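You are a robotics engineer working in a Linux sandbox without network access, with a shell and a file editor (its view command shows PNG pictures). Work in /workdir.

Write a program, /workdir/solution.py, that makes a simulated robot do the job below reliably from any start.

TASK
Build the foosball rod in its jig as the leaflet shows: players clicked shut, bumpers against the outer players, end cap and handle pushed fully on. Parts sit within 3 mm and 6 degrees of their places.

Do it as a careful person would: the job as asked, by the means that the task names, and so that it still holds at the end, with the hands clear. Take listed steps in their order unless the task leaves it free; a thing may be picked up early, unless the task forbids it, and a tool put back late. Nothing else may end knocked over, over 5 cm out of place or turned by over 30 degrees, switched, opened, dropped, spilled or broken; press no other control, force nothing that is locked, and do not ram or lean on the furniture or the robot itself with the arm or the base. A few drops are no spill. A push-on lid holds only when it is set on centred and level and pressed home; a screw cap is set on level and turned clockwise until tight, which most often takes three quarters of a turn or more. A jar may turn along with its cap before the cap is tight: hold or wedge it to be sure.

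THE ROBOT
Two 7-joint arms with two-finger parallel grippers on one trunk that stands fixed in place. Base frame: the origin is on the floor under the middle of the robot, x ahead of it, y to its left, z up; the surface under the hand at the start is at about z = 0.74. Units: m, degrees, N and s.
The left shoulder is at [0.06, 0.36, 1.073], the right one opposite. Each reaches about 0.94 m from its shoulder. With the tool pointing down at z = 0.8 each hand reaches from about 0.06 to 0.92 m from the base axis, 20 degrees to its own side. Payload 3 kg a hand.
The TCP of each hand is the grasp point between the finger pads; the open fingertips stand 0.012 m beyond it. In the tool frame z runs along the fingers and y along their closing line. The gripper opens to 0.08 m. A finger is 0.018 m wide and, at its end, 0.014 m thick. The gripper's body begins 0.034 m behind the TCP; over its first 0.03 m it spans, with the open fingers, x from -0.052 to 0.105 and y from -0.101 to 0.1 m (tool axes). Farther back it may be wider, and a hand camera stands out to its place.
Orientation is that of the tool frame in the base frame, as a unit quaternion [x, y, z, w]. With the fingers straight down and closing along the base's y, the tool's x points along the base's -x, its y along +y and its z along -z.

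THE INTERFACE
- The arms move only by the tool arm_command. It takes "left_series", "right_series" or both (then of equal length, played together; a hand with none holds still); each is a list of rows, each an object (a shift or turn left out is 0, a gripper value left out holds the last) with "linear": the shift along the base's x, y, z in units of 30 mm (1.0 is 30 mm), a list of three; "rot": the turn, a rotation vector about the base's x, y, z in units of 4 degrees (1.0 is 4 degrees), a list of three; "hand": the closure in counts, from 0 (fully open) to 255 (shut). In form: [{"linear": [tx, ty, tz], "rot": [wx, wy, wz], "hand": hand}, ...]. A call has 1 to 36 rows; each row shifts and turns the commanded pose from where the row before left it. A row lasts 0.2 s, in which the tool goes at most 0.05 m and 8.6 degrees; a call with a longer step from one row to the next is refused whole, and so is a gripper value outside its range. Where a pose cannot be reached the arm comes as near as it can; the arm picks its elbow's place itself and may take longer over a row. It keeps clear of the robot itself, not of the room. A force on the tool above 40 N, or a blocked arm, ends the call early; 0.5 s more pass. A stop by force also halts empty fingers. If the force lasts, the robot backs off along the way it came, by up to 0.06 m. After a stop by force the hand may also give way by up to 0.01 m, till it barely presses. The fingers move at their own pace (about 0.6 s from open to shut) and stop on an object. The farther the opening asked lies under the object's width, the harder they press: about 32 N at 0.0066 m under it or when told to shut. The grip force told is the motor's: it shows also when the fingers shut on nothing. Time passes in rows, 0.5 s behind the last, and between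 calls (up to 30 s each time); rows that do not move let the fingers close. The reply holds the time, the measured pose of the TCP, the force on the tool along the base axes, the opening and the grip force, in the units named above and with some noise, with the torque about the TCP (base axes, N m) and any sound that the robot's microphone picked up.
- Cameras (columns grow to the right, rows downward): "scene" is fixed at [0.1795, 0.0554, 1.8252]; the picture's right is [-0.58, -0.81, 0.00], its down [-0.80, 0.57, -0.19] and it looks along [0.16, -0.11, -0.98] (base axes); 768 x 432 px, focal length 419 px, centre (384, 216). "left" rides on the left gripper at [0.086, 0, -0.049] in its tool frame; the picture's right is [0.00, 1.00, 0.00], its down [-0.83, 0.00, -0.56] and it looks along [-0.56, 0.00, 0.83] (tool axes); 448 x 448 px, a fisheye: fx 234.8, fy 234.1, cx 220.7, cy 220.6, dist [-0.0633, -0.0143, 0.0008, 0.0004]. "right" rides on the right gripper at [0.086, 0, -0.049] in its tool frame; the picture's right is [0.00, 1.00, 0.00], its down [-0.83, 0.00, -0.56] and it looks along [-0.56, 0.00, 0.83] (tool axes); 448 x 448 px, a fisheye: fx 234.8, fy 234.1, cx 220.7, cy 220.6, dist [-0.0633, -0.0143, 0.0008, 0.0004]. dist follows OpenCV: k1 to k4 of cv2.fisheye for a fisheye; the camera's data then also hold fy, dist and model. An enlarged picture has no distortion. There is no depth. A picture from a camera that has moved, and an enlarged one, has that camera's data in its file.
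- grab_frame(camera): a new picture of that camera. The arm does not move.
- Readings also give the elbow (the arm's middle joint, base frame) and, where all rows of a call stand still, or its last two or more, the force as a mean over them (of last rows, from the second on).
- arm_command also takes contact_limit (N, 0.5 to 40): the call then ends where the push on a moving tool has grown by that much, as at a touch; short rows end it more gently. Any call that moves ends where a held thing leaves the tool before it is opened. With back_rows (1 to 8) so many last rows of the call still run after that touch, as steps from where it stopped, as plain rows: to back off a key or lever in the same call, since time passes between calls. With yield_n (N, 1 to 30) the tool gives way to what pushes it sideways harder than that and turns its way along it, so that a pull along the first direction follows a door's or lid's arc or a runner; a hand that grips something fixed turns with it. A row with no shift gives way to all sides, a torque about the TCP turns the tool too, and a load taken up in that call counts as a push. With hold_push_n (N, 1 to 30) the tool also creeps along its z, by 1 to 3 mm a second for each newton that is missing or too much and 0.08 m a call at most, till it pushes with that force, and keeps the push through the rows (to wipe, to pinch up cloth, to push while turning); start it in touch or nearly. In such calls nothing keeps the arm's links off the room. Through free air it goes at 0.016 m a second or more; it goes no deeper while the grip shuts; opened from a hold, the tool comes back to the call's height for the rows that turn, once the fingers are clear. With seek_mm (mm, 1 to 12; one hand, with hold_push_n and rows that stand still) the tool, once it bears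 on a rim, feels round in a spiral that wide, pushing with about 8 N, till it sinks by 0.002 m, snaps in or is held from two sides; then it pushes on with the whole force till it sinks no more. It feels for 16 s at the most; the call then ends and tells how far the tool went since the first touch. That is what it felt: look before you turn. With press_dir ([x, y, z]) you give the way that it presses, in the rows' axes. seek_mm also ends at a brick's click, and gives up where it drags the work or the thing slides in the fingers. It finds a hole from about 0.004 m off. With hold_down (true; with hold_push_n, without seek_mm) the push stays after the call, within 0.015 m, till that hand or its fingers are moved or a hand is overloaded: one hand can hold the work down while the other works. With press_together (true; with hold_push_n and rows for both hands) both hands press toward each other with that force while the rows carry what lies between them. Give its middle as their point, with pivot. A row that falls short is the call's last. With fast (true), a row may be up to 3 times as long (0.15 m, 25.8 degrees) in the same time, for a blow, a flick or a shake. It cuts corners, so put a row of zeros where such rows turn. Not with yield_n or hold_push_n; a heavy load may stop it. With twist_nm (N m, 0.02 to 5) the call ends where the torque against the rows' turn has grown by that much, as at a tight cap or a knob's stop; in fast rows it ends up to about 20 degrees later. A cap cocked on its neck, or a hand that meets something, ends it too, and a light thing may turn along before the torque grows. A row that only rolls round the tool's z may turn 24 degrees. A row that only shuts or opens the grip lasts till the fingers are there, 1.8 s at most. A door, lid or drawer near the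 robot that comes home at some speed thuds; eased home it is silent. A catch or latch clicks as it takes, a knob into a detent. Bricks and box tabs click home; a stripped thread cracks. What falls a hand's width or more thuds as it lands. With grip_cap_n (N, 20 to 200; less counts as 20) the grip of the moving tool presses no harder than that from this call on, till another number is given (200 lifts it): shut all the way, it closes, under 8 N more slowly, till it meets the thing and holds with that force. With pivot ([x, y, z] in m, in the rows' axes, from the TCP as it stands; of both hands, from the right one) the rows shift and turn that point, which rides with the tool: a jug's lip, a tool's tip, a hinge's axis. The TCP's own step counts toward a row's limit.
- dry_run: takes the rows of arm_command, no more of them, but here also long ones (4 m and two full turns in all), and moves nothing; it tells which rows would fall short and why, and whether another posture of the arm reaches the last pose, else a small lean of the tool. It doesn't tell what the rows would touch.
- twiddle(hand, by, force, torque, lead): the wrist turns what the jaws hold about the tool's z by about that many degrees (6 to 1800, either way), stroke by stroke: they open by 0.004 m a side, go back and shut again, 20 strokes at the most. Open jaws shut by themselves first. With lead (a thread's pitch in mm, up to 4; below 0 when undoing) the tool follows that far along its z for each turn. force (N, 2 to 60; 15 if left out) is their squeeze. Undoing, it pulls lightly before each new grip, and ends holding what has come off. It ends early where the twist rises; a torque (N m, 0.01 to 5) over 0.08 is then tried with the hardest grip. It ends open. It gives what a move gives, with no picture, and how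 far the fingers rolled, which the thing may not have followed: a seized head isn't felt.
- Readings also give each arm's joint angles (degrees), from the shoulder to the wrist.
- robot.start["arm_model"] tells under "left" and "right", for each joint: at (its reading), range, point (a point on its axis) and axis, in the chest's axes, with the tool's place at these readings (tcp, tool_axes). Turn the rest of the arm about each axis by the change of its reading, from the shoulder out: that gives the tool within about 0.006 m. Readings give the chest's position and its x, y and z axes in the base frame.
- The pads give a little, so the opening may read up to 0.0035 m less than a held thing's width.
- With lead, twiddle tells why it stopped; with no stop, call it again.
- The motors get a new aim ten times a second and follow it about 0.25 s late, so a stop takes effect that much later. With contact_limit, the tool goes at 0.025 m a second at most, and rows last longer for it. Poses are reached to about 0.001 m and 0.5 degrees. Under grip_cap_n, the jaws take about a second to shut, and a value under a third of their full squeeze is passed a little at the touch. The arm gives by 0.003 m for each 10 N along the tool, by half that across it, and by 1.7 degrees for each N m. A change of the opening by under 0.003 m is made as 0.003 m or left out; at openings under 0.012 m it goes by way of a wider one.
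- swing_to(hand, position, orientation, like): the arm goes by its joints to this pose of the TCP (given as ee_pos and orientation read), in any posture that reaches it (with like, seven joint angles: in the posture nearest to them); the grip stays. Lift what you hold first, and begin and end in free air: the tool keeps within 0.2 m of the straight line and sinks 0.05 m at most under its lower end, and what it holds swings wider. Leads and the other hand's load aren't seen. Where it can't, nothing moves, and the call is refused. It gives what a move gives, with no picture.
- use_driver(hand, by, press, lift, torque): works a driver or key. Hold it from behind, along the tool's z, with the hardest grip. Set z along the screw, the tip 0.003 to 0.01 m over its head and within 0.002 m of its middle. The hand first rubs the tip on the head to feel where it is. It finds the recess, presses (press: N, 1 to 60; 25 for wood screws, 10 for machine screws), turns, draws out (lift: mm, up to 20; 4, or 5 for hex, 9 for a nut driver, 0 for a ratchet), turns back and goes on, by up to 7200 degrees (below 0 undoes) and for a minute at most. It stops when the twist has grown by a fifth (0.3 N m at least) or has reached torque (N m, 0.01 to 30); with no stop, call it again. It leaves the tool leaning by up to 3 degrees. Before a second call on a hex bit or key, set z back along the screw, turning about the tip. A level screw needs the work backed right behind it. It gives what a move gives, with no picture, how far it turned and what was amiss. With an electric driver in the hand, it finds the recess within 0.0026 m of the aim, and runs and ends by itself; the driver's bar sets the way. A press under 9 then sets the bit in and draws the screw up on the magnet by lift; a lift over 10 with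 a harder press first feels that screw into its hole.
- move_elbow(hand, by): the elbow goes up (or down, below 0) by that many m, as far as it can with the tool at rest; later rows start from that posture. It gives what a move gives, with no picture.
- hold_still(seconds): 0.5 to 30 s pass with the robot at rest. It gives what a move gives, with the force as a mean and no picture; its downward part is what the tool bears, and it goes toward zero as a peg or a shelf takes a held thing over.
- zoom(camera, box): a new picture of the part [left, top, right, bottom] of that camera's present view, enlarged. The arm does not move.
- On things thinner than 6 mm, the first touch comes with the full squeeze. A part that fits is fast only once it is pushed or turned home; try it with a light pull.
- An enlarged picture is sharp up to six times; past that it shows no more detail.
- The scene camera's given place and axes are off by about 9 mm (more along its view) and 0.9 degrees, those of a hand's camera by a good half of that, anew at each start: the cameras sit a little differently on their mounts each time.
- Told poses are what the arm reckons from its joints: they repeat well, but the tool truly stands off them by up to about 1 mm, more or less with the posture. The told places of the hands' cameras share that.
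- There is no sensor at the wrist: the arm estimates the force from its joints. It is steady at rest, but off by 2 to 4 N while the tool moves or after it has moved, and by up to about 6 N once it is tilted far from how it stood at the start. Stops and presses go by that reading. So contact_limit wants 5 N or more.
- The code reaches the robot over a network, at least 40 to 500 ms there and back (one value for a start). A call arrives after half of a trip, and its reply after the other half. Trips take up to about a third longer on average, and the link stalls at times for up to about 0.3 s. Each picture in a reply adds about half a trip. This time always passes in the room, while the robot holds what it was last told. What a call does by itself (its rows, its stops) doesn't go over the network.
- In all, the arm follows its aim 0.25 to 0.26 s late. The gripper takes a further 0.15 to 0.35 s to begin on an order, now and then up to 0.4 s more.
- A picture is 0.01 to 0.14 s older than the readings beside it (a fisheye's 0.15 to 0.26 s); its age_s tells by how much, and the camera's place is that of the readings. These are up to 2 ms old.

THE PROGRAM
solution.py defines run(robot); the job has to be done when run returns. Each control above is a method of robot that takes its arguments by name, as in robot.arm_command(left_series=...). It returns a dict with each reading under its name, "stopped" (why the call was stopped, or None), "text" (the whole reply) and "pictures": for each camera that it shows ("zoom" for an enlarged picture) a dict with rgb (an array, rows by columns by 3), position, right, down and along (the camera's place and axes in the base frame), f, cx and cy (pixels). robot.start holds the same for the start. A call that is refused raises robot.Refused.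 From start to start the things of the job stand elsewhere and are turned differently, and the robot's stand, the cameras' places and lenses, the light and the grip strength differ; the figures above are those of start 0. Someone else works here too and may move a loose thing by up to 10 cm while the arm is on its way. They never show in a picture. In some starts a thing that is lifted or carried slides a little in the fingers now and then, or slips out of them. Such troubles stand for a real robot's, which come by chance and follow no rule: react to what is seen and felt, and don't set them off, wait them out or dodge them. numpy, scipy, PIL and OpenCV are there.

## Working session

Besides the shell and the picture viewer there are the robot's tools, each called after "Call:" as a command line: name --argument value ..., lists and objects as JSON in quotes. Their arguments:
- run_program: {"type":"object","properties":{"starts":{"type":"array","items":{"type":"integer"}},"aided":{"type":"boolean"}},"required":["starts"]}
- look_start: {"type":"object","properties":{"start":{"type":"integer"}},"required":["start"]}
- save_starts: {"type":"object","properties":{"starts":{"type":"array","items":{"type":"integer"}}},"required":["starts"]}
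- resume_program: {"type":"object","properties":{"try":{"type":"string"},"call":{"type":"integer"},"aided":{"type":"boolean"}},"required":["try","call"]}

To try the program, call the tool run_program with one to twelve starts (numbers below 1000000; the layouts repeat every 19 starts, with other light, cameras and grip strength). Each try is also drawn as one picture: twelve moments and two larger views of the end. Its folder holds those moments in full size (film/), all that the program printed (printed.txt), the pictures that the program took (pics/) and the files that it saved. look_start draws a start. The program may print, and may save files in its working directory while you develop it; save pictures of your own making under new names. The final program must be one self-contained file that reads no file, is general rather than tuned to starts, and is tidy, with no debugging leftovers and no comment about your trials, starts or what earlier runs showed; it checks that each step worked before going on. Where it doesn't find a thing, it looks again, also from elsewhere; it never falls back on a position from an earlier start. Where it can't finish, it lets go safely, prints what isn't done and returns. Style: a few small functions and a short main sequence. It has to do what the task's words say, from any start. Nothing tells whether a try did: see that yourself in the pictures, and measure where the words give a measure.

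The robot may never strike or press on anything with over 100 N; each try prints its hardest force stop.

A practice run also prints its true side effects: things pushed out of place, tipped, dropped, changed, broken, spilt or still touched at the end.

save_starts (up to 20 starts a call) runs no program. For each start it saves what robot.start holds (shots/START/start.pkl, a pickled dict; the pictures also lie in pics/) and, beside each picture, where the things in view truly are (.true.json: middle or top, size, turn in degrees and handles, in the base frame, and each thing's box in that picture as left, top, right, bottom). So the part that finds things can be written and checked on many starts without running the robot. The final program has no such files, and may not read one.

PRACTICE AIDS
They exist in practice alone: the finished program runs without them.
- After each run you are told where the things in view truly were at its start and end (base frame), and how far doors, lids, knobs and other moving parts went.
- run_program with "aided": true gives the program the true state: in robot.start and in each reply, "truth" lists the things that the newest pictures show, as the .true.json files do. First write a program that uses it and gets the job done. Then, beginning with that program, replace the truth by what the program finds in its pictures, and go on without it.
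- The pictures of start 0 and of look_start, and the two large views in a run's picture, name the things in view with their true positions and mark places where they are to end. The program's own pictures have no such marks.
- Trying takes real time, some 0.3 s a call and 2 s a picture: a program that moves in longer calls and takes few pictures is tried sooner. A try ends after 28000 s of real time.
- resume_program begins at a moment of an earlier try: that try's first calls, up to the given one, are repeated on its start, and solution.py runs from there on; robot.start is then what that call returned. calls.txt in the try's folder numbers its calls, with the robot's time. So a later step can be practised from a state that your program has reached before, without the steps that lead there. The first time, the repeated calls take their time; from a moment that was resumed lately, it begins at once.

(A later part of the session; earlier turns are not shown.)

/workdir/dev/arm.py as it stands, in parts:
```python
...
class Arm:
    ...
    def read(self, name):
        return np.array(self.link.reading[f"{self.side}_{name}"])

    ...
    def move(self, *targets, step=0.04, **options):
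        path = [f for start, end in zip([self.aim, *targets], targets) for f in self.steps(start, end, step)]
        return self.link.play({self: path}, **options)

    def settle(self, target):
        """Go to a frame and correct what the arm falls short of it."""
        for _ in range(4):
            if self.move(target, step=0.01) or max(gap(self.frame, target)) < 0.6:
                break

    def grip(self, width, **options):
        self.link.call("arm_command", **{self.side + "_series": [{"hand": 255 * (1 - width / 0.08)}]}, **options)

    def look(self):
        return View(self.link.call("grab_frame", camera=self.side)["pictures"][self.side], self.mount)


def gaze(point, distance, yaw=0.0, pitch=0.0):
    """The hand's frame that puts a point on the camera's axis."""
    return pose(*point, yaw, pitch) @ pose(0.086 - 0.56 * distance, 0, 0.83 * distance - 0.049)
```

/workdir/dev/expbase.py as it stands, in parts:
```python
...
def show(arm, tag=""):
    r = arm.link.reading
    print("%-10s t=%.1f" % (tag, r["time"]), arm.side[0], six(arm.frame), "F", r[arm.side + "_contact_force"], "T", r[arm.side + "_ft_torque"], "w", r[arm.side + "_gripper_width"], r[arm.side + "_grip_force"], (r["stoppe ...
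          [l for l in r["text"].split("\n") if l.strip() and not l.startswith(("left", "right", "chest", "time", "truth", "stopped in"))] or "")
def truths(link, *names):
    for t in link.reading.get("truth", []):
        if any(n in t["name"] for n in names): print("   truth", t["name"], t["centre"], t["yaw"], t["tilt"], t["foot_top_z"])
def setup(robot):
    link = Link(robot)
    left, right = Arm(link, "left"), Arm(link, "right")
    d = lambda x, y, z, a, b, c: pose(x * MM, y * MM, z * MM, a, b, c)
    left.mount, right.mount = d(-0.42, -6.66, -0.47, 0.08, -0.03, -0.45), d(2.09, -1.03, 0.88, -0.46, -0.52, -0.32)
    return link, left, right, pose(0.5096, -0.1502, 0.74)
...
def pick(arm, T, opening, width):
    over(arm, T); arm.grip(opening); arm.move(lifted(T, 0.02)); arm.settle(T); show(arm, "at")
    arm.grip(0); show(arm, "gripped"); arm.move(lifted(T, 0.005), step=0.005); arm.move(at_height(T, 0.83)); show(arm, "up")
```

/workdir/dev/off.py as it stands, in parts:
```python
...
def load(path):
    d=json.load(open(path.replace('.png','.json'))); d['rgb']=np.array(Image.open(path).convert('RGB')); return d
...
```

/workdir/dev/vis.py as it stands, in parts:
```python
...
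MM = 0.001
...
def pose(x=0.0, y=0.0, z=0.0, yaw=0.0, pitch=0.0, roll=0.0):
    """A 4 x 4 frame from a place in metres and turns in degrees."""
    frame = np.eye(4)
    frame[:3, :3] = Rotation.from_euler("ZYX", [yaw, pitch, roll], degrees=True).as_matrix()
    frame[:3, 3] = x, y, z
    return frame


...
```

View /workdir/pics/layouts.png

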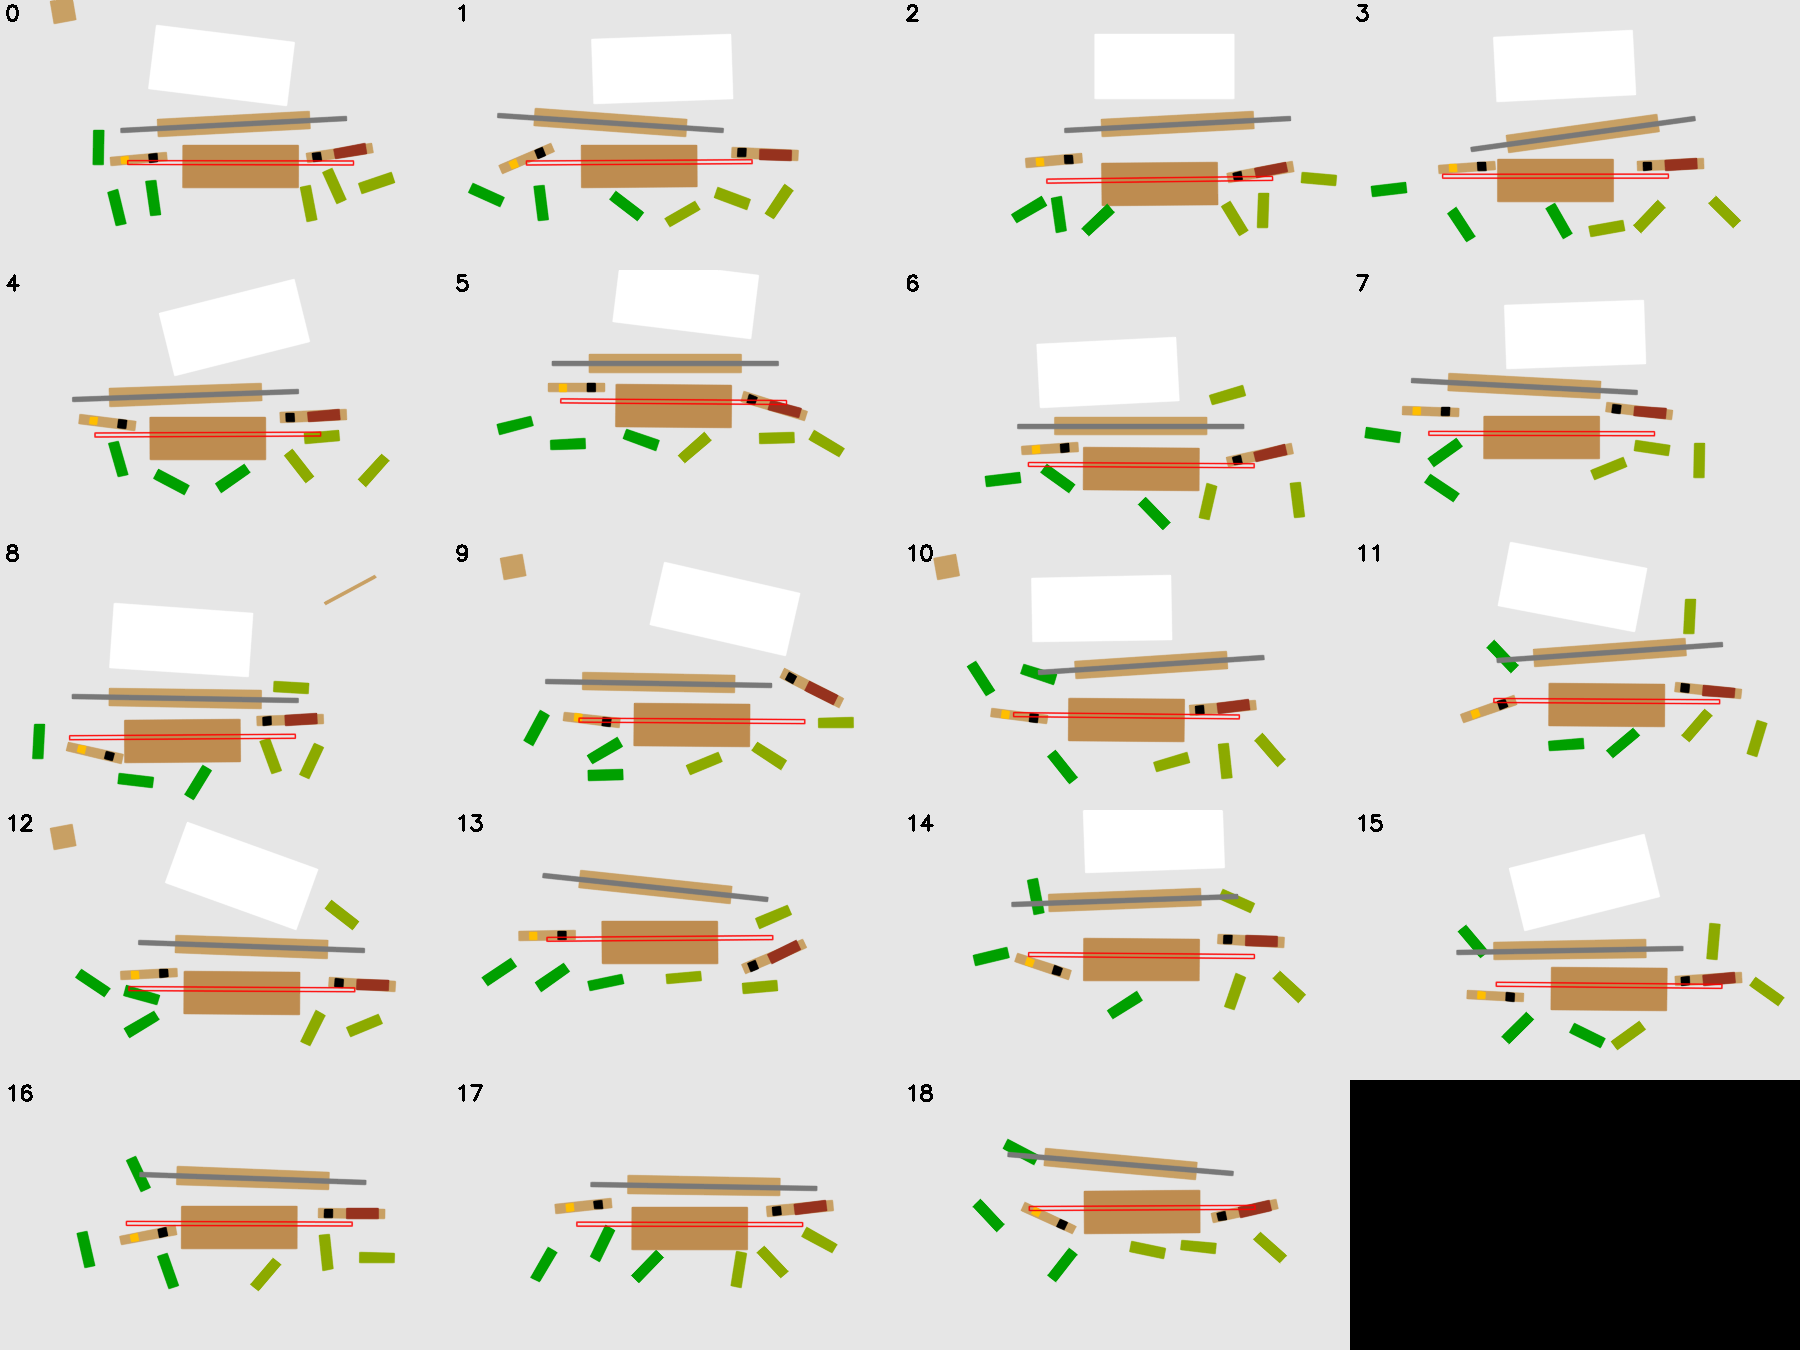

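View /workdir/start0/pics/000_scene.png

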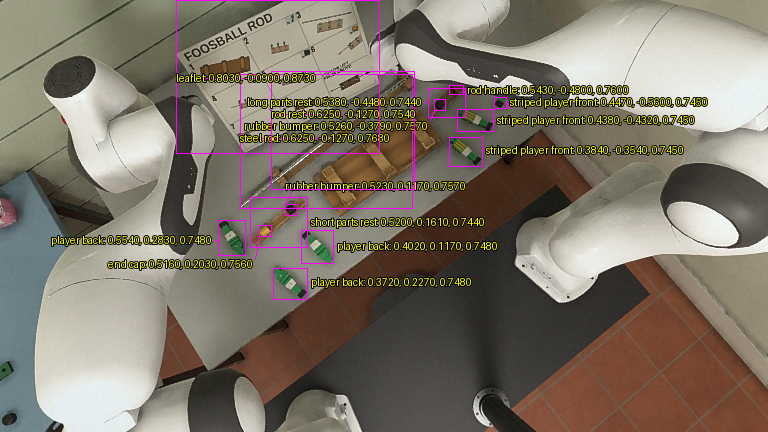

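```bash
cd /workdir && grep -v "truth steel\|truth player" runs/015_start0/printed.txt | cut -c1-230 | sed -n '14,80p'
```

```text
   truth rubber bumper [0.511, -0.306, 0.781] -4.0 89 [0.766, 0.795]
   truth rod handle [0.54, -0.659, 0.755] -1.0 90 [0.737, 0.773]
   truth rubber bumper [0.509, 0.008, 0.78] -180.0 90 [0.767, 0.793]
   truth rubber bumper [0.511, -0.306, 0.78] 0.0 90 [0.766, 0.795]
   truth end cap [0.488, 0.42, 0.75] 180.0 90 [0.738, 0.763]
   truth rod handle [0.54, -0.659, 0.755] -1.0 90 [0.737, 0.773]
CAP 412.8
holds      t=417.2 r [ 510.3  -364.9   784.3    89.84    0.      0.16] F [1.5, -1.2, -2.9] T [0.19, 0.21, 0.0] w 0.0112 31.9  
cyl [487.66 419.35 750.5  -90.83   0.     0.  ] 0.8082896592926858
gripped    t=426.0 l [487.9  419.1  754.9  -90.81   0.16  -0.  ] F [0.1, -2.9, 1.0] T [0.31, -0.04, 0.13] w 0.02 32.4  
held [-0.16 -0.33 -4.4  -0.1   0.16  0.16] [-0.03  0.55 -3.83 -0.08  0.17  0.16] 0.5231051402252934
rod [ 510.11 -149.87  781.      0.07    0.      0.  ] 0.3760942812871753
0          t=434.3 l [508.8  204.3  784.6  -89.92  -0.16  -0.  ] F [0.7, -1.4, -0.2] T [0.16, 0.19, 0.07] w 0.02 31.7  
      depth -0.2 [ 1.  -0.3 -2.5] [ 510.4 -365.   784.2]
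-3         t=435.1 l [509.2  201.5  784.7  -89.84  -0.16  -0.  ] F [1.3, -1.9, -0.6] T [0.22, 0.38, 0.29] w 0.02 32.2  
      depth 2.6 [ 0.5 -0.2 -2.2] [ 510.4 -365.   784.3]
-6         t=435.9 l [509.2  198.1  784.8  -89.84  -0.16  -0.  ] F [1.3, -1.4, 0.4] T [0.21, 0.38, -0.14] w 0.02 32.2  
      depth 6.0 [ 1.2 -0.1 -2.9] [ 510.3 -365.   784.1]
-9         t=436.7 l [509.1  195.2  784.7  -89.84  -0.16  -0.  ] F [0.3, -1.8, 0.0] T [0.14, 0.15, 0.05] w 0.02 31.7  
      depth 8.9 [ 0.9 -0.1 -2.9] [ 510.3 -365.   784.1]
-12        t=437.5 l [509.   192.2  785.1  -89.84  -0.16  -0.  ] F [0.0, -1.6, -0.4] T [0.25, 0.1, -0.07] w 0.02 32.0  
      depth 11.9 [ 1.3 -0.2 -2.8] [ 510.4 -365.   784.1]
-15        t=438.3 l [509.   189.1  784.9  -89.84  -0.08  -0.08] F [1.6, -2.0, 0.0] T [0.22, 0.18, 0.19] w 0.02 31.8  
      depth 15.0 [ 1.   0.  -2.7] [ 510.4 -365.   784.3]
-18        t=439.1 l [509.4  186.1  785.   -89.84  -0.24  -0.57] F [0.5, -0.9, 1.3] T [0.42, 0.16, -0.01] w 0.02 31.9  
      depth 18.0 [ 1.4 -0.8 -2.9] [ 510.3 -365.   784.1]
-21        t=439.9 l [509.5  184.7  784.8  -89.68   0.    -0.49] F [0.2, 2.7, 1.9] T [0.19, -0.02, -0.02] w 0.02 31.7  
      depth 19.4 [ 0.9 -3.7 -3.1] [ 510.3 -366.4  784.5]
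-24        t=440.9 l [509.4  183.3  784.6  -89.84  -0.16  -0.  ] F [0.0, 11.1, 3.1] T [0.23, -0.02, -0.05] w 0.02 32.1  
      depth 20.8 [-0.4 -8.6 -2.7] [ 510.  -367.6  784.6]
-27        t=441.9 l [509.4  183.   784.1  -89.51   0.    -0.16] F [-0.1, 24.5, 5.0] T [0.31, 0.01, -0.16] w 0.02 32.4  
      depth 21.1 [ 0.  -9.5 -2.2] [ 510.1 -367.8  785. ]
-30        t=443.1 l [508.8  178.   783.5  -89.35   0.    -0.49] F [1.9, 32.5, 3.0] T [0.09, 0.23, 0.08] w 0.02 32.6  
      depth 26.1 [ 0.2 -9.8 -2.3] [ 510.4 -367.9  785. ]
   truth rubber bumper [0.509, 0.006, 0.78] -179.0 90 [0.767, 0.793]
   truth rubber bumper [0.51, -0.31, 0.78] 0.0 90 [0.765, 0.795]
   truth end cap [0.509, 0.183, 0.78] -180.0 90 [0.767, 0.793]
   truth rod handle [0.54, -0.659, 0.755] -1.0 90 [0.737, 0.773]
   truth rubber bumper [0.509, 0.008, 0.78] 180.0 90 [0.767, 0.793]
   truth rubber bumper [0.51, -0.307, 0.78] 0.0 90 [0.765, 0.795]
   truth end cap [0.509, 0.187, 0.78] 179.0 90 [0.768, 0.793]
   truth rod handle [0.54, -0.659, 0.755] -1.0 90 [0.737, 0.773]
HANDLE 448.0
holds      t=452.4 l [510.    65.2  784.   -89.92  -0.08  -0.24] F [2.2, -0.8, 2.2] T [0.04, 0.21, 0.2] w 0.0112 32.0  
cyl [ 539.64 -657.92  755.     88.92    0.      0.  ] 0.6018426807161471
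gripped    t=462.8 r [ 539.1  -658.2   759.4    89.03    0.      0.  ] F [1.1, 0.1, -3.0] T [0.03, 0.07, -0.15] w 0.0285 32.2  
held [-0.02  0.36 -4.5  -0.11  0.   -0.  ] [-0.77  0.78 -4.68 -0.24 -0.96  0.  ] 0.26729337265235964
rod [ 509.34 -150.82  781.      0.03    0.      0.  ] 0.1522144944049953
0          t=471.6 r [ 510.6  -539.5   784.9    90.49    1.05    0.09] F [1.9, -1.6, -3.9] T [0.32, 0.09, -0.07] w 0.0285 32.5  
      depth -0.0 [ 0.3 -2.8  0.8] [509.8  65.3 784. ]
-5         t=472.6 r [ 510.9  -534.9   786.2    90.      1.05    0.08] F [3.0, -2.4, -5.3] T [0.43, 0.3, -0.14] w 0.0285 31.6  
      depth 4.6 [ 0.4 -2.6  0.9] [509.9  65.3 784. ]
-10        t=473.6 r [ 509.8  -528.9   786.2    90.      1.13    0.  ] F [1.9, -2.5, -2.8] T [0.36, 0.06, -0.05] w 0.0285 31.6  
      depth 10.6 [ 0.4 -2.5  0.8] [509.9  65.3 784.2]
-18        t=474.6 r [ 510.8  -521.9   785.9    90.49    1.13    0.17] F [1.3, -2.2, -1.1] T [0.23, -0.07, -0.13] w 0.0285 32.0  
      depth 17.6 [ 1.  -2.9  0.9] [509.9  65.3 784.2]
-26        t=475.8 r [ 509.7  -513.6   785.6    90.49    1.13    0.17] F [-0.5, -2.0, -1.9] T [0.25, -0.2, -0.02] w 0.0285 31.9  
      depth 25.9 [ 0.3 -2.6  0.5] [509.8  65.3 784. ]
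-34        t=477.1 r [ 510.5  -506.    785.4    90.08    0.65   -0.16] F [0.5, -2.4, -2.2] T [0.29, -0.05, -0.04] w 0.0285 31.8  
      depth 33.5 [ 0.  -2.4  0.8] [509.8  65.3 784.2]
-42        t=478.3 r [ 510.   -497.3   785.7    90.      0.73   -0.24] F [1.5, -2.2, -2.2] T [0.31, -0.04, -0.08] w 0.0285 32.2  
      depth 42.2 [ 0.4 -2.8  0.3] [509.8  65.3 784. ]
-50        t=479.3 r [ 510.7  -489.8   785.4    90.49    0.97    0.  ] F [0.2, -1.9, -1.8] T [0.38, -0.19, -0.12] w 0.0285 31.9  
      depth 49.7 [ 0.4 -2.9  0.5] [509.8  65.3 784.2]
-58        t=480.5 r [ 510.   -486.3   785.8    90.08    1.05   -0.08] F [0.2, -14.5, -1.7] T [0.29, -0.17, -0.05] w 0.0285 32.2  
      depth 53.2 [ 0.4 -1.2  0.8] [509.9  65.6 784.1]
-66        t=481.9 r [ 510.3  -479.6   786.3    89.84    1.46   -0.16] F [-0.5, -26.9, -2.8] T [0.1, -0.15, -0.03] w 0.0283 32.1  ['heard: snap']
```

```bash
cd /workdir && cat dev/exp8.py; cut -c1-230 runs/016_start0/printed.txt; ls runs/016_start0 runs/016_start0/pics | head -40
```

```text
def run(robot):
    link, left, right, jig = setup(robot)
    old = link.call
    def call(c, **a):
        r = old(c, **a)
        if "heard" in r["text"]: print("HEARD", c, [l for l in r["text"].split("\n") if "heard" in l])
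        return r
    link.call = call
    T = lambda y, z=0.7845: pose(0.51, y, z, -90)
    left.move(T(0.187, 0.86)); left.move(T(0.187, 0.80)); left.settle(T(0.187)); left.grip(0); show(left, "on cap")
    left.move(T(0.197), step=0.002, contact_limit=10); show(left, "pull"); left.look(); truths(link, "cap", "steel")
    left.move(T(0.187), step=0.002, contact_limit=10); show(left, "back"); left.grip(0.04)
    left.move(T(0.187, 0.84), T(0.225, 0.84)); left.grip(0); left.move(T(0.225, 0.7865)); left.look(); truths(link, "cap", "steel")
    for y in range(210, 196, -1):
        s = left.move(T(y * MM, 0.7865), step=0.002); show(left, str(y))
        if s or left.read("contact_force")[1] > 34: break
    left.look(); truths(link, "cap", "steel", "back")
    left.move(T(0.225, 0.7865)); left.move(T(0.225, 0.84)); left.look(); truths(link, "cap", "steel", "back")
    left.move(T(0.187, 0.84)); left.grip(0.04); left.move(T(0.187, 0.80)); left.settle(T(0.186)); left.grip(0); show(left, "on cap")
    left.move(T(0.197), step=0.002, contact_limit=10); show(left, "pull"); left.look(); truths(link, "cap", "steel")
on cap     t=494.7 l [510.2  187.3  784.7  -90.08  -0.08  -0.24] F [0.5, -2.6, -0.4] T [0.41, 0.1, 0.18] w 0.02 31.7  
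pull       t=496.3 l [510.   197.2  784.5  -90.08  -0.08  -0.24] F [0.2, -4.6, 0.8] T [0.48, -0.06, 0.24] w 0.0198 32.2  
   truth steel rod [0.51, -0.149, 0.781] 0.0 90 [0.771, 0.791]
   truth end cap [0.51, 0.197, 0.78] 179.0 90 [0.768, 0.793]
back       t=498.2 l [510.1  187.2  784.8  -90.08  -0.08  -0.24] F [1.6, -0.9, 0.9] T [0.25, 0.44, 0.04] w 0.0198 32.4  
   truth steel rod [0.51, -0.149, 0.781] 0.0 90 [0.771, 0.791]
   truth end cap [0.512, 0.187, 0.78] 180.0 90 [0.768, 0.793]
210        t=505.0 l [510.3  209.8  786.7  -90.16  -0.08   0.24] F [0.4, -3.1, 0.7] T [0.36, 0.15, 0.07] w 0.0 25.0  
209        t=505.8 l [509.9  209.9  786.5  -89.68   0.08   0.08] F [0.2, -2.3, 1.0] T [0.26, 0.07, -0.13] w 0.0 24.9  
208        t=506.6 l [510.2  208.1  786.6  -89.68   0.08   0.08] F [-0.5, -2.6, 0.5] T [0.42, 0.12, 0.13] w 0.0 25.1  
207        t=507.4 l [510.   206.9  786.5  -89.68   0.08   0.08] F [-0.7, -2.5, 0.4] T [0.49, -0.08, 0.1] w 0.0 25.2  
206        t=508.1 l [509.4  205.8  786.7  -90.16   0.16  -0.  ] F [-0.6, -2.4, 0.5] T [0.42, 0.05, 0.07] w 0.0 25.0  
205        t=508.9 l [510.1  205.6  786.5  -90.16   0.16  -0.  ] F [-1.4, -2.5, 0.4] T [0.44, 0.01, 0.16] w 0.0 25.3  
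204        t=509.7 l [510.1  205.   786.5  -90.16   0.16  -0.  ] F [-1.6, 0.0, 1.6] T [0.26, -0.16, 0.16] w 0.0 24.6  
203        t=510.5 l [509.8  204.8  786.5  -90.16   0.16  -0.  ] F [-1.1, 2.6, 1.4] T [0.19, -0.04, 0.13] w 0.0 24.9  
202        t=511.5 l [510.1  204.6  786.3  -89.6   -0.32  -0.  ] F [-2.7, 10.4, 2.1] T [0.15, -0.37, -0.02] w 0.0 24.8  
201        t=512.5 l [510.1  204.4  785.8  -89.51   0.    -0.16] F [-3.0, 18.9, 2.4] T [0.24, -0.16, 0.06] w 0.0 24.8  
200        t=513.7 l [509.7  204.1  785.8  -89.68   0.33  -0.32] F [-1.3, 26.3, 1.7] T [0.33, -0.17, 0.06] w 0.0 24.7  
199        t=515.0 l [510.6  204.8  786.6  -89.35   0.4    0.08] F [0.3, 2.7, -0.6] T [0.21, 0.03, -0.08] w 0.01 0.1 stopped in row 3 (left hand): the force on the tool passed its limit a ['stops so far: 1, the hardest at 40 N']
   truth player back [0.498, -0.151, 0.778] -90.0 0 [0.77, 0.786]
   truth player back [0.498, -0.02, 0.778] -90.0 0 [0.77, 0.786]
   truth player back [0.498, -0.28, 0.778] -90.0 0 [0.77, 0.786]
   truth steel rod [0.51, -0.152, 0.781] 0.0 90 [0.771, 0.791]
   truth end cap [0.511, 0.184, 0.78] -180.0 90 [0.768, 0.793]
   truth player back [0.498, -0.151, 0.778] -90.0 0 [0.77, 0.786]
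   truth player back [0.498, -0.02, 0.778] -90.0 0 [0.77, 0.786]
   truth player back [0.498, -0.28, 0.778] -90.0 0 [0.77, 0.786]
   truth steel rod [0.51, -0.152, 0.781] 0.0 90 [0.771, 0.791]
   truth end cap [0.511, 0.184, 0.78] 180.0 90 [0.768, 0.793]
on cap     t=523.8 l [509.7  185.8  783.8  -90.    -0.24  -0.08] F [0.6, -2.0, -0.3] T [0.35, 0.02, 0.06] w 0.0198 32.2  ['stops so far: 1, the hardest at 40 N']
pull       t=525.6 l [510.1  196.3  784.2  -90.    -0.24  -0.08] F [0.2, -3.6, -0.4] T [0.39, -0.26, -0.27] w 0.0198 32.5  ['stops so far: 1, the hardest at 40 N']
   truth steel rod [0.51, -0.151, 0.781] 0.0 90 [0.771, 0.791]
   truth end cap [0.51, 0.195, 0.781] 179.0 90 [0.769, 0.793]
runs/016_start0:
calls.txt
film
film.png
pics
printed.txt
solution.py

runs/016_start0/pics:
447_left.json
447_left.png
454_left.json
454_left.png
460_left.json
460_left.png
474_left.json
474_left.png
477_left.json
477_left.png
486_left.json
486_left.png
```

```bash
cd /workdir && cat > dev/exp9.py <<'EOF'


def run(robot):
    link, left, right, jig = setup(robot)
    old = link.call
    def call(c, **a):
        r = old(c, **a)
        if "heard" in r["text"]: print("HEARD", c, [l for l in r["text"].split("\n") if "heard" in l])
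        return r
    link.call = call
    T = lambda y, z=0.7845: pose(0.51, y, z, -90)
    left.look(); truths(link, "cap", "steel", "bumper", "handle")
    left.grip(0.04); left.move(T(0.012, 0.86)); left.move(T(0.012, 0.80)); left.settle(T(0.012)); left.grip(0); show(left, "on bumper")
    left.move(T(0.002), step=0.002, contact_limit=12); show(left, "pushed")
    left.grip(0.04); left.move(T(0.012, 0.86)); left.look(); truths(link, "cap", "steel", "bumper")
    left.move(T(0.187, 0.86)); left.move(T(0.187, 0.80)); left.settle(T(0.187)); left.grip(0); show(left, "on cap")
    for y in range(186, 176, -1):
        s = left.move(T(y * MM), step=0.002); show(left, str(y))
        if s or left.read("contact_force")[1] > 24: break
    link.call("hold_still", seconds=2); show(left, "held")
    left.move(T(0.187), step=0.002)
    left.move(T(0.197), step=0.002, contact_limit=10); show(left, "pull"); left.look(); truths(link, "cap", "steel")
    left.move(T(0.187), step=0.002, contact_limit=10); show(left, "back"); left.grip(0.04)
    left.move(T(0.187, 0.86)); left.look(); truths(link, "cap", "steel", "bumper", "handle")
EOF
cat dev/vis.py dev/arm.py dev/expbase.py dev/exp9.py > solution.py; tail -3 runs/015_start0/calls.txt
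```

```text
395 488.0 s arm_command
396 489.2 s arm_command
397 489.3 s grab_frame
```

Call:
resume_program --try "015_start0" --call 397 --aided true

```text
start 0: the program ran to its end; ended at 523 s after 34 calls; force stops 0; side effects: none; picture: runs/017_start0/film.png
truly, at the start (base frame, m): player back middle [0.372, 0.227, 0.748], turned -76.0 degrees; player back middle [0.554, 0.283, 0.748], turned 89.0 degrees; player back middle [0.402, 0.117, 0.748], turned 98.0 degrees; steel rod middle [0.625, -0.127, 0.768], turned 3.0 degrees; rubber bumper middle [0.523, 0.117, 0.757], turned 95.0 degrees; rubber bumper middle [0.526, -0.379, 0.757], turned 9.0 degrees; end cap middle [0.516, 0.203, 0.756], turned -85.0 degrees; striped player front middle [0.438, -0.432, 0.745], turned -66.0 degrees; striped player front middle [0.384, -0.354, 0.745], turned -79.0 degrees; striped player front middle [0.447, -0.56, 0.745], turned -161.0 degrees; rod handle middle [0.543, -0.48, 0.76], turned 100.0 degrees; short parts rest middle [0.52, 0.161, 0.744], turned -85.0 degrees; rod rest middle [0.625, -0.127, 0.754], turned -87.0 degrees; long parts rest middle [0.538, -0.448, 0.744], turned -81.0 degrees; lid middle [0.97, 0.39, 0.893], turned -80.0 degrees; leaflet middle [0.803, -0.09, 0.873], turned -97.0 degrees
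truly, at the end (base frame, m): player back middle [0.498, -0.151, 0.778], turned -90.0 degrees; player back middle [0.498, -0.021, 0.778], turned -90.0 degrees; player back middle [0.498, -0.28, 0.778], turned -90.0 degrees; steel rod middle [0.51, -0.151, 0.781], turned 0.0 degrees; rubber bumper middle [0.51, 0.006, 0.78], turned -180.0 degrees; rubber bumper middle [0.51, -0.31, 0.78], turned 0.0 degrees; end cap middle [0.51, 0.19, 0.78], turned 166.0 degrees; striped player front middle [0.498, -0.15, 0.787], turned -91.0 degrees; striped player front middle [0.498, -0.021, 0.787], turned -90.0 degrees; striped player front middle [0.498, -0.281, 0.787], turned -89.0 degrees; rod handle middle [0.51, -0.489, 0.781], turned 0.0 degrees; long parts rest middle [0.538, -0.447, 0.744], turned -81.0 degrees; short parts rest middle [0.519, 0.161, 0.744], turned -86.0 degrees; rod rest middle [0.625, -0.127, 0.754], turned -87.0 degrees; leaflet middle [0.803, -0.09, 0.873], turned -97.0 degrees
, 0.781] 0.0 90 [0.762, 0.799]
on bumper  t=496.2 l [509.8   11.9  784.3  -89.68   0.08   0.08] F [1.7, -3.3, 0.2] T [0.36, 0.28, -0.04] w 0.0225 32.3  
pushed     t=497.9 l [510.4    8.5  784.2  -89.68   0.08   0.08] F [2.2, -0.3, -0.1] T [0.25, 0.37, 0.1] w 0.0225 31.8 stopped in row 5 (left hand): the force on the tool changed by as much 
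   truth steel rod [0.51, -0.149, 0.781] 0.0 90 [0.771, 0.791]
   truth rubber bumper [0.51, 0.005, 0.78] -180.0 90 [0.766, 0.794]
   truth rubber bumper [0.51, -0.307, 0.78] 0.0 90 [0.766, 0.794]
   truth end cap [0.51, 0.187, 0.78] 180.0 90 [0.768, 0.793]
on cap     t=506.5 l [509.7  187.4  784.8  -90.16  -0.     0.  ] F [0.2, -1.3, -0.2] T [0.16, 0.05, -0.01] w 0.02 31.7  
186        t=507.2 l [510.   185.9  784.7  -90.16  -0.     0.  ] F [-0.3, -0.8, -0.4] T [0.15, -0.14, 0.03] w 0.02 31.7  
185        t=508.0 l [509.4  185.2  784.6  -90.16  -0.     0.  ] F [-0.4, -1.4, -0.7] T [0.27, -0.1, 0.11] w 0.02 31.3  
184        t=508.8 l [509.6  184.3  784.8  -90.16  -0.     0.  ] F [-1.5, -1.0, -0.7] T [0.22, -0.12, 0.12] w 0.02 32.3  
183        t=509.6 l [509.9  184.1  784.7  -90.08   0.08  -0.08] F [-1.3, 1.4, -0.3] T [0.2, -0.19, 0.1] w 0.02 32.3  
182        t=510.4 l [510.3  184.   784.7  -89.84   0.24  -0.08] F [-1.3, 4.8, -0.1] T [0.11, -0.03, -0.04] w 0.02 31.7  
181        t=511.4 l [510.1  183.8  784.5  -89.68   0.24  -0.24] F [-1.6, 11.8, 1.0] T [0.09, -0.12, -0.03] w 0.02 31.9  
180        t=512.4 l [510.3  183.6  783.6  -89.68   0.24   0.08] F [-2.1, 18.1, 1.1] T [0.29, -0.23, 0.1] w 0.02 31.7  
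179        t=513.6 l [509.9  182.   783.3  -89.84  -0.08  -0.08] F [-0.8, 27.4, 0.6] T [0.28, 0.1, 0.19] w 0.02 32.0  
held       t=516.2 l [509.7  180.9  783.3  -89.92  -0.08  -0.08] F [-1.1, 24.1, 0.2] T [0.27, 0.08, 0.19] w 0.0195 32.0  
pull       t=519.5 l [510.1  190.9  785.8  -90.65  -0.49   0.16] F [-1.0, -2.4, -0.7] T [0.09, -0.3, -0.2] w 0.0195 31.9  
   truth steel rod [0.51, -0.151, 0.781] 1.0 90 [0.77, 0.792]
   truth end cap [0.51, 0.194, 0.782] 176.0 91 [0.769, 0.794]
back       t=520.9 l [509.9  187.1  784.   -90.16   0.08   0.08] F [0.3, -1.4, 1.8] T [0.19, 0.13, 0.02] w 0.0195 31.7  
   truth steel rod [0.51, -0.151, 0.781] 0.0 90 [0.771, 0.791]
   truth rubber bumper [0.51, 0.006, 0.78] -180.0 90 [0.766, 0.795]
   truth rubber bumper [0.51, -0.31, 0.78] 0.0 90 [0.766, 0.794]
   truth end cap [0.51, 0.19, 0.78] 166.0 94 [0.766, 0.794]
   truth rod handle [0.51, -0.489, 0.781] 0.0 90 [0.762, 0.799]
```

```bash
cd /workdir && ls runs/*/pics | grep -i "zoom\|runs" | tr '\n' ' '; python3 -c "
import json
for t in json.load(open('shots/0/pics/000_scene.true.json'))['things']: print(t)
" | cut -c1-330
```

```text
runs/001_start0/pics: 001_zoom.json 001_zoom.png 002_zoom.json 002_zoom.png 003_zoom.json 003_zoom.png 004_zoom.json 004_zoom.png 005_zoom.json 005_zoom.png 006_zoom.json 006_zoom.png 007_zoom.json 007_zoom.png 008_zoom.json 008_zoom.png 009_zoom.json 009_zoom.png 010_zoom.json 010_zoom.png 011_zoom.json 011_zoom.png 012_zoom.json 012_zoom.png 013_zoom.json 013_zoom.png runs/003_start0/pics: 003_zoom.json 003_zoom.png 004_zoom.json 004_zoom.png 005_zoom.json 005_zoom.png 006_zoom.json 006_zoom.png 007_zoom.json 007_zoom.png 008_zoom.json 008_zoom.png 009_zoom.json 009_zoom.png 010_zoom.json 010_zoom.png 011_zoom.json 011_zoom.png 012_zoom.json 012_zoom.png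 runs/004_start0/pics: 003_zoom.json 003_zoom.png 004_zoom.json 004_zoom.png 008_zoom.json 008_zoom.png 009_zoom.json 009_zoom.png 010_zoom.json 010_zoom.png 013_zoom.json 013_zoom.png 018_zoom.json 018_zoom.png 019_zoom.json 019_zoom.png 022_zoom.json 022_zoom.png 026_zoom.json 026_zoom.png 028_zoom.json 028_zoom.png 031_zoom.json 031_zoom.png 032_zoom.json 032_zoom.png runs/005_start0/pics: runs/006_start0/pics: 006_zoom.json 006_zoom.png 010_zoom.json 010_zoom.png 015_zoom.json 015_zoom.png 019_zoom.json 019_zoom.png 024_zoom.json 024_zoom.png 028_zoom.json 028_zoom.png 033_zoom.json 033_zoom.png 036_zoom.json 036_zoom.png 040_zoom.json 040_zoom.png 043_zoom.json 043_zoom.png 047_zoom.json 047_zoom.png 050_zoom.json 050_zoom.png 054_zoom.json 054_zoom.png 058_zoom.json 058_zoom.png 061_zoom.json 061_zoom.png 065_zoom.json 065_zoom.png 068_zoom.json 068_zoom.png 072_zoom.json 072_zoom.png 075_zoom.json 075_zoom.png 079_zoom.json 079_zoom.png 085_zoom.json 085_zoom.png 089_zoom.json 089_zoom.png 094_zoom.json 094_zoom.png 098_zoom.json 098_zoom.png 103_zoom.json 103_zoom.png 107_zoom.json 107_zoom.png 111_zoom.json 111_zoom.png 115_zoom.json 115_zoom.png 118_zoom.json 118_zoom.png 122_zoom.json 122_zoom.png 125_zoom.json 125_zoom.png runs/007_start0/pics: 006_zoom.json 006_zoom.png 008_zoom.json 008_zoom.png 010_zoom.json 010_zoom.png 015_zoom.json 015_zoom.png runs/008_start0/pics: runs/008_start11/pics: runs/008_start14/pics: runs/009_start18/pics: runs/010_start0/pics: runs/011_start0/pics: runs/012_start0/pics: runs/013_start0/pics: runs/014_start0/pics: runs/015_start0/pics: runs/016_start0/pics: runs/017_start0/pics: {'name': 'player back', 'centre': [0.372, 0.227, 0.748], 'size': [0.03, 0.104, 0.016], 'yaw': -76.0, 'tilt': 0, 'foot_top_z': [0.74, 0.756], 'box': [273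, 268, 307, 299]}
{'name': 'player back', 'centre': [0.554, 0.283, 0.748], 'size': [0.03, 0.104, 0.016], 'yaw': 89.0, 'tilt': 0, 'foot_top_z': [0.74, 0.756], 'box': [218, 220, 245, 255]}
{'name': 'player back', 'centre': [0.402, 0.117, 0.748], 'size': [0.03, 0.104, 0.016], 'yaw': 98.0, 'tilt': 0, 'foot_top_z': [0.74, 0.756], 'box': [301, 230, 333, 263]}
{'name': 'steel rod', 'centre': [0.625, -0.127, 0.768], 'size': [0.017, 0.017, 0.684], 'yaw': 3.0, 'tilt': 90, 'foot_top_z': [0.759, 0.777], 'box': [240, 74, 412, 208]}
{'name': 'rubber bumper', 'centre': [0.523, 0.117, 0.757], 'size': [0.024, 0.024, 0.022], 'yaw': 95.0, 'tilt': 90, 'foot_top_z': [0.745, 0.769], 'box': [285, 204, 297, 215]}
{'name': 'rubber bumper', 'centre': [0.526, -0.379, 0.757], 'size': [0.024, 0.024, 0.022], 'yaw': 9.0, 'tilt': 90, 'foot_top_z': [0.744, 0.77], 'box': [434, 99, 445, 110]}
{'name': 'end cap', 'centre': [0.516, 0.203, 0.756], 'size': [0.021, 0.021, 0.024], 'yaw': -85.0, 'tilt': 89, 'foot_top_z': [0.745, 0.766], 'box': [259, 225, 271, 236]}
{'name': 'striped player front', 'centre': [0.438, -0.432, 0.745], 'size': [0.03, 0.104, 0.011], 'yaw': -66.0, 'tilt': 0, 'foot_top_z': [0.74, 0.751], 'box': [457, 109, 493, 131]}
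{'name': 'striped player front', 'centre': [0.384, -0.354, 0.745], 'size': [0.03, 0.104, 0.011], 'yaw': -79.0, 'tilt': 0, 'foot_top_z': [0.74, 0.751], 'box': [449, 137, 482, 166]}
{'name': 'striped player front', 'centre': [0.447, -0.56, 0.745], 'size': [0.03, 0.104, 0.011], 'yaw': -161.0, 'tilt': 0, 'foot_top_z': [0.74, 0.751], 'box': [494, 97, 506, 108]}
{'name': 'rod handle', 'centre': [0.543, -0.48, 0.76], 'size': [0.03, 0.03, 0.095], 'yaw': 100.0, 'tilt': 90, 'foot_top_z': [0.745, 0.775], 'box': [449, 85, 463, 94]}
{'name': 'short parts rest', 'centre': [0.52, 0.161, 0.744], 'size': [0.17, 0.026, 0.008], 'yaw': -85.0, 'tilt': 0, 'foot_top_z': [0.74, 0.748], 'box': [250, 197, 307, 247]}
{'name': 'rod rest', 'centre': [0.625, -0.127, 0.754], 'size': [0.46, 0.052, 0.029], 'yaw': -87.0, 'tilt': 0, 'foot_top_z': [0.74, 0.769], 'box': [271, 71, 414, 189]}
{'name': 'long parts rest', 'centre': [0.538, -0.448, 0.744], 'size': [0.2, 0.029, 0.008], 'yaw': -81.0, 'tilt': 0, 'foot_top_z': [0.74, 0.748], 'box': [428, 88, 465, 117]}
{'name': 'lid', 'centre': [0.97, 0.39, 0.893], 'size': [0.066, 0.066, 0.046], 'yaw': -80.0, 'tilt': 0, 'foot_top_z': [0.87, 0.916]}
{'name': 'leaflet', 'centre': [0.803, -0.09, 0.873], 'size': [0.42, 0.193, 0.265], 'yaw': -97.0, 'tilt': 0, 'foot_top_z': [0.74, 1.005], 'box': [176, 0, 379, 153]}
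```

```bash
cd /workdir && cat dev/mont.py; python3 dev/mont.py pics/m.png 2 runs/007_start0/pics/0*zoom.png; python3 -c "
from PIL import Image; print(Image.open('/workdir/pics/m.png').size)"; sed -n '/^def run/,$p' runs/007_start0/solution.py | head -40
```

```text
import sys
from PIL import Image, ImageDraw
# usage: mont.py out cols [rot180] files...
out=sys.argv[1]; cols=int(sys.argv[2]); fs=sys.argv[3:]
rot=False; sc=1
while fs[0].startswith('-'):
    if fs[0]=='-r': rot=True
    else: sc=float(fs[0][1:])
    fs=fs[1:]
ims=[Image.open(f).convert('RGB') for f in fs]
if rot: ims=[i.rotate(180) for i in ims]
if sc!=1: ims=[i.resize((int(i.width*sc),int(i.height*sc)),Image.LANCZOS) for i in ims]
w=max(i.width for i in ims); h=max(i.height for i in ims)
rows=(len(ims)+cols-1)//cols
W=Image.new('RGB',(w*cols,h*rows)); d=ImageDraw.Draw(W)
for k,i in enumerate(ims):
    W.paste(i,((k%cols)*w,(k//cols)*h)); d.text(((k%cols)*w+3,(k//cols)*h+3),fs[k].split('/')[-1],fill=(255,0,255))
W.save(out)
(896, 896)
def run(robot):
    b=Bot(robot)
    b.go('left',[0.45,0.25,1.0])
    b.go('right',[0.45,-0.12,1.05],down(90,0))
    b.go('left',[0.45,0.16,1.1],down(-90,-35)); b.last=robot.hold_still(seconds=0.5)
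    b.zoom_at('left',[0.45,-0.12,1.09],90); b.show('right')
    b.grip('right',0.03)
    b.zoom_at('left',[0.45,-0.12,1.07],45); b.show('right')
    b.grip('right',0.0)
    b.zoom_at('left',[0.45,-0.12,1.07],45); b.show('right')
    b.grip('right',0.03)
    b.go('right',[0.45,-0.12,1.05],down(0,0)); b.last=robot.hold_still(seconds=0.5)
    b.zoom_at('left',[0.42,-0.12,1.09],90); b.show('right')
```

View /workdir/pics/m.png

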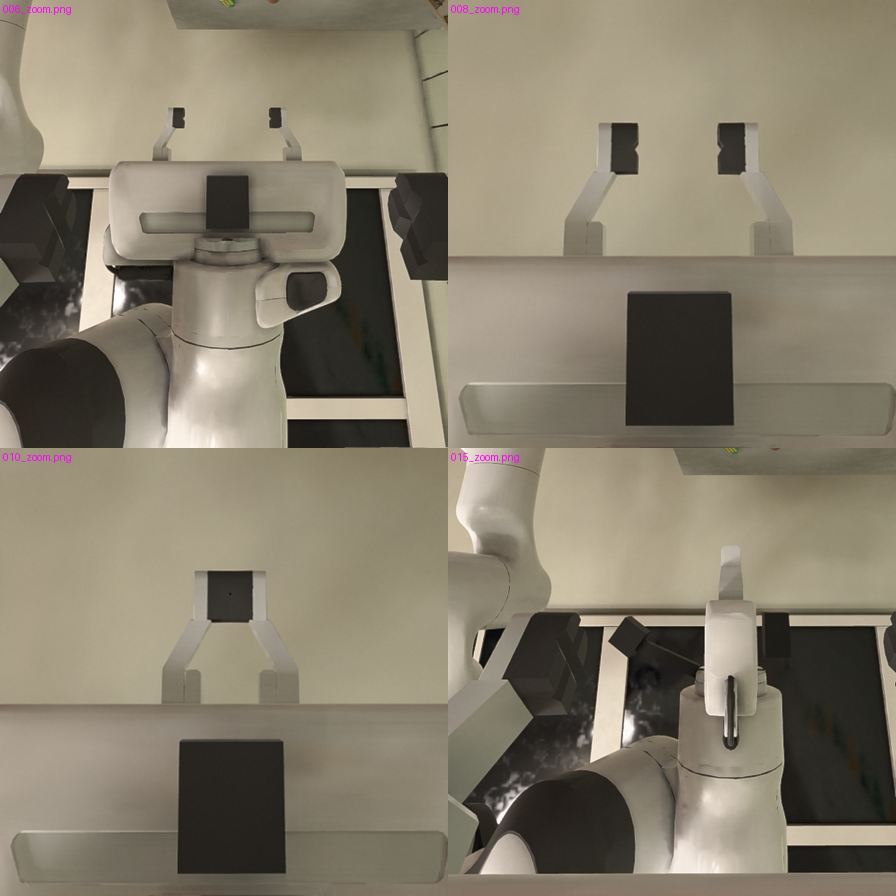

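```bash
cd /workdir && python3 dev/mont.py pics/m.png 4 -r runs/003_start0/pics/0*zoom.png; sed -n '/^def run/,$p' runs/003_start0/solution.py | head -40
```

```text
def run(robot):
    b=Bot(robot)
    b.go('left',[0.5,0.35,1.05]); b.show('left')
    b.go('right',[0.66,-0.09,1.03],down(0,-15)); b.show('right')
    print(b.last['text'])
    for box in [[120,130,330,340],[230,220,320,310],[180,220,270,310],[120,220,210,310],[230,170,320,260],[180,170,270,260],[120,170,210,260],[230,120,320,210],[180,120,270,210],[120,120,210,210]]:
        robot.zoom(camera='right',box=box)
```

View /workdir/pics/m.png

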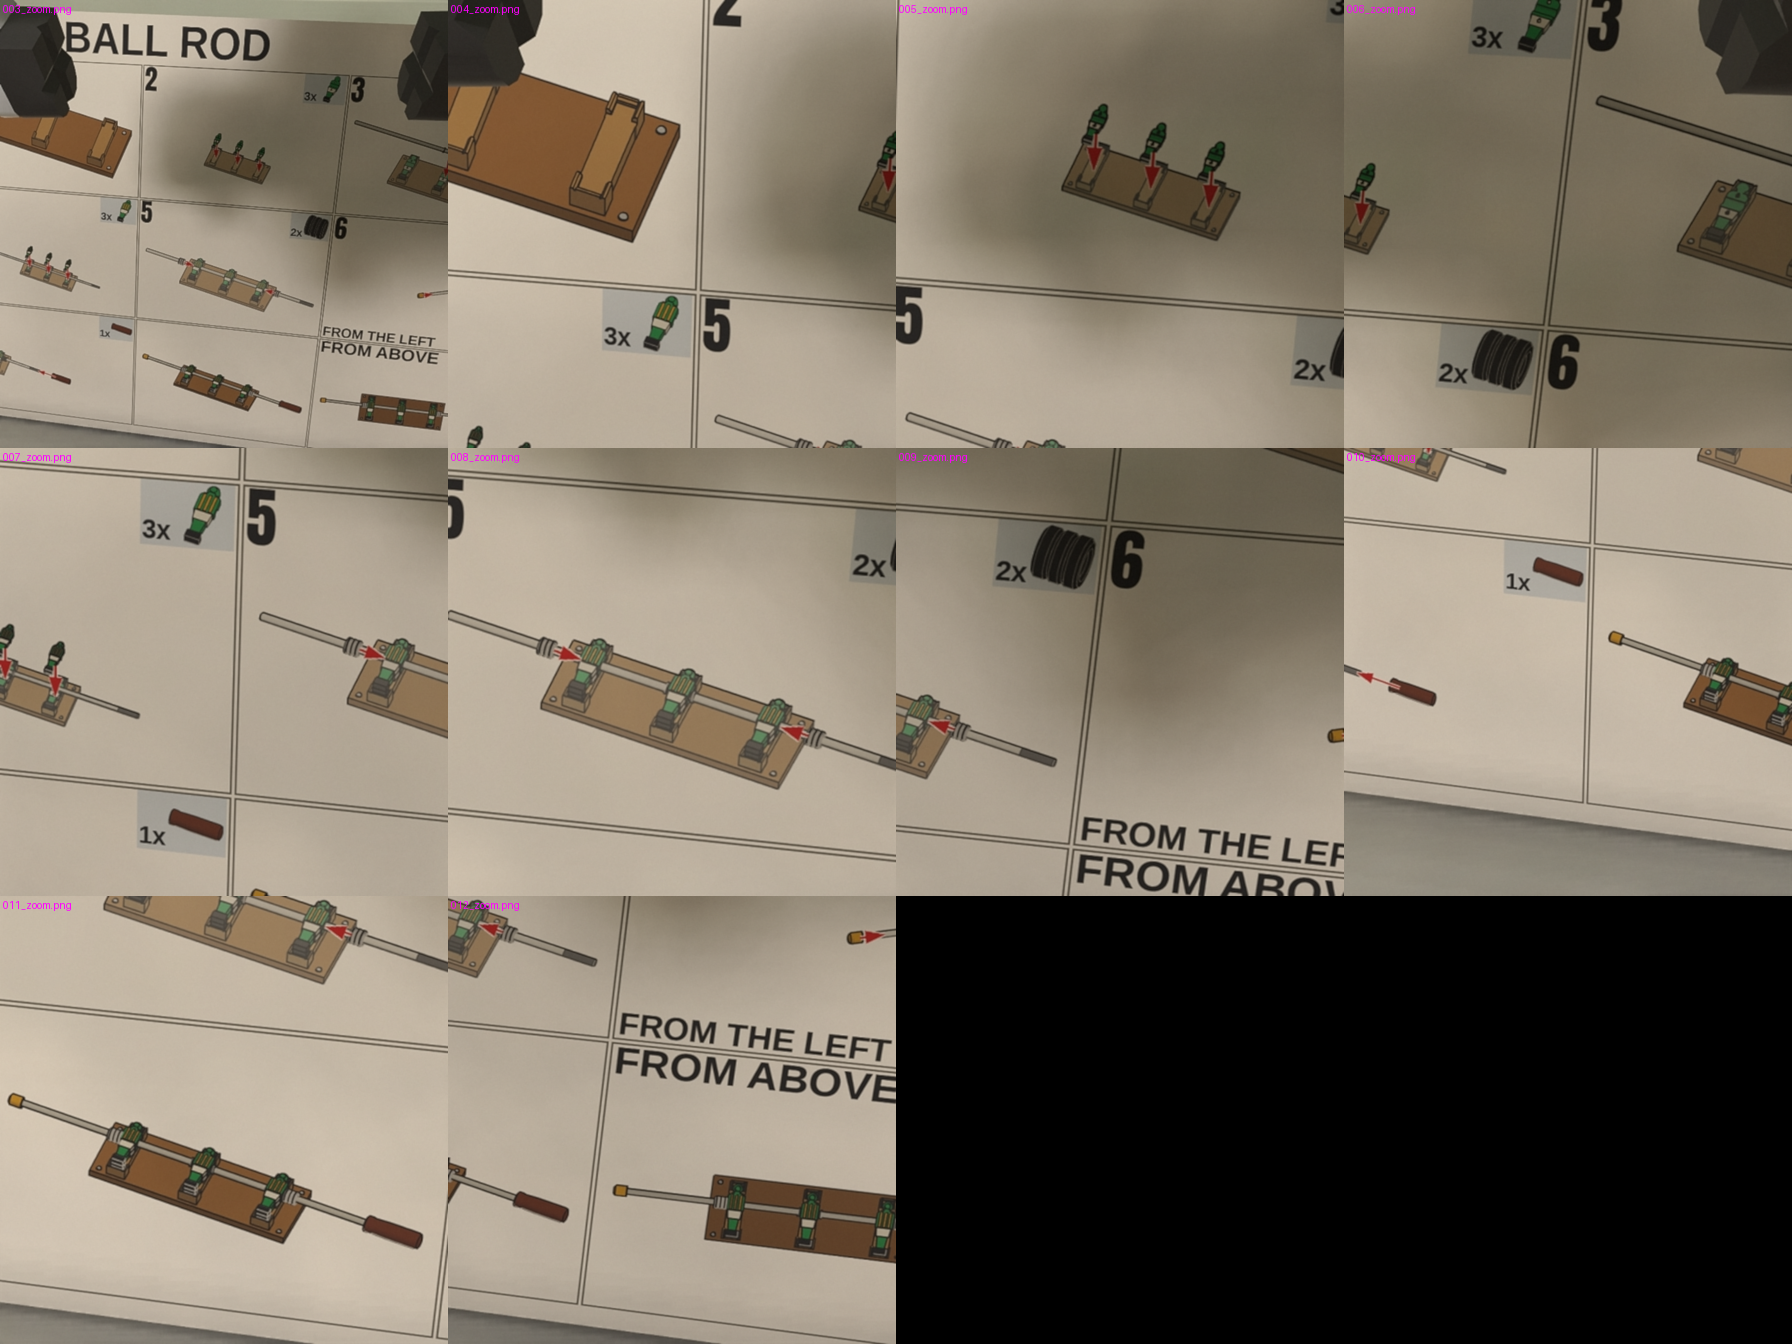

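```bash
cd /workdir && cat > dev/exp10.py <<'EOF'


def run(robot):
    link, left, right, jig = setup(robot)
    left.move(pose(0.45, 0.4, 1.0))
    right.move(gaze((0.712, -0.222, 0.785), 0.17, -7, -29)); show(right)
    right.look()
    for box in ([120, 120, 320, 320], [120, 180, 200, 260], [160, 180, 240, 260], [200, 180, 280, 260], [240, 180, 320, 260]):
        robot.zoom(camera="right", box=box)
    right.move(pose(0.45, -0.5, 1.0))
    T = pose(0.516, 0.203, 0.756 + 0.0045, 95)
    pick(left, T, 0.037, 0.02)
    left.look()
    robot.zoom(camera="left", box=[170, 260, 270, 360])
    robot.zoom(camera="left", box=[185, 275, 255, 345])
    T = pose(0.543, -0.48, 0.76 + 0.0045, -80) @ pose(-0.035)
    pick(right, T, 0.046, 0.02)
    right.look()
    robot.zoom(camera="right", box=[150, 240, 290, 380])
EOF
cat dev/vis.py dev/arm.py dev/expbase.py dev/exp10.py > solution.py
```

```text
(no output)
```

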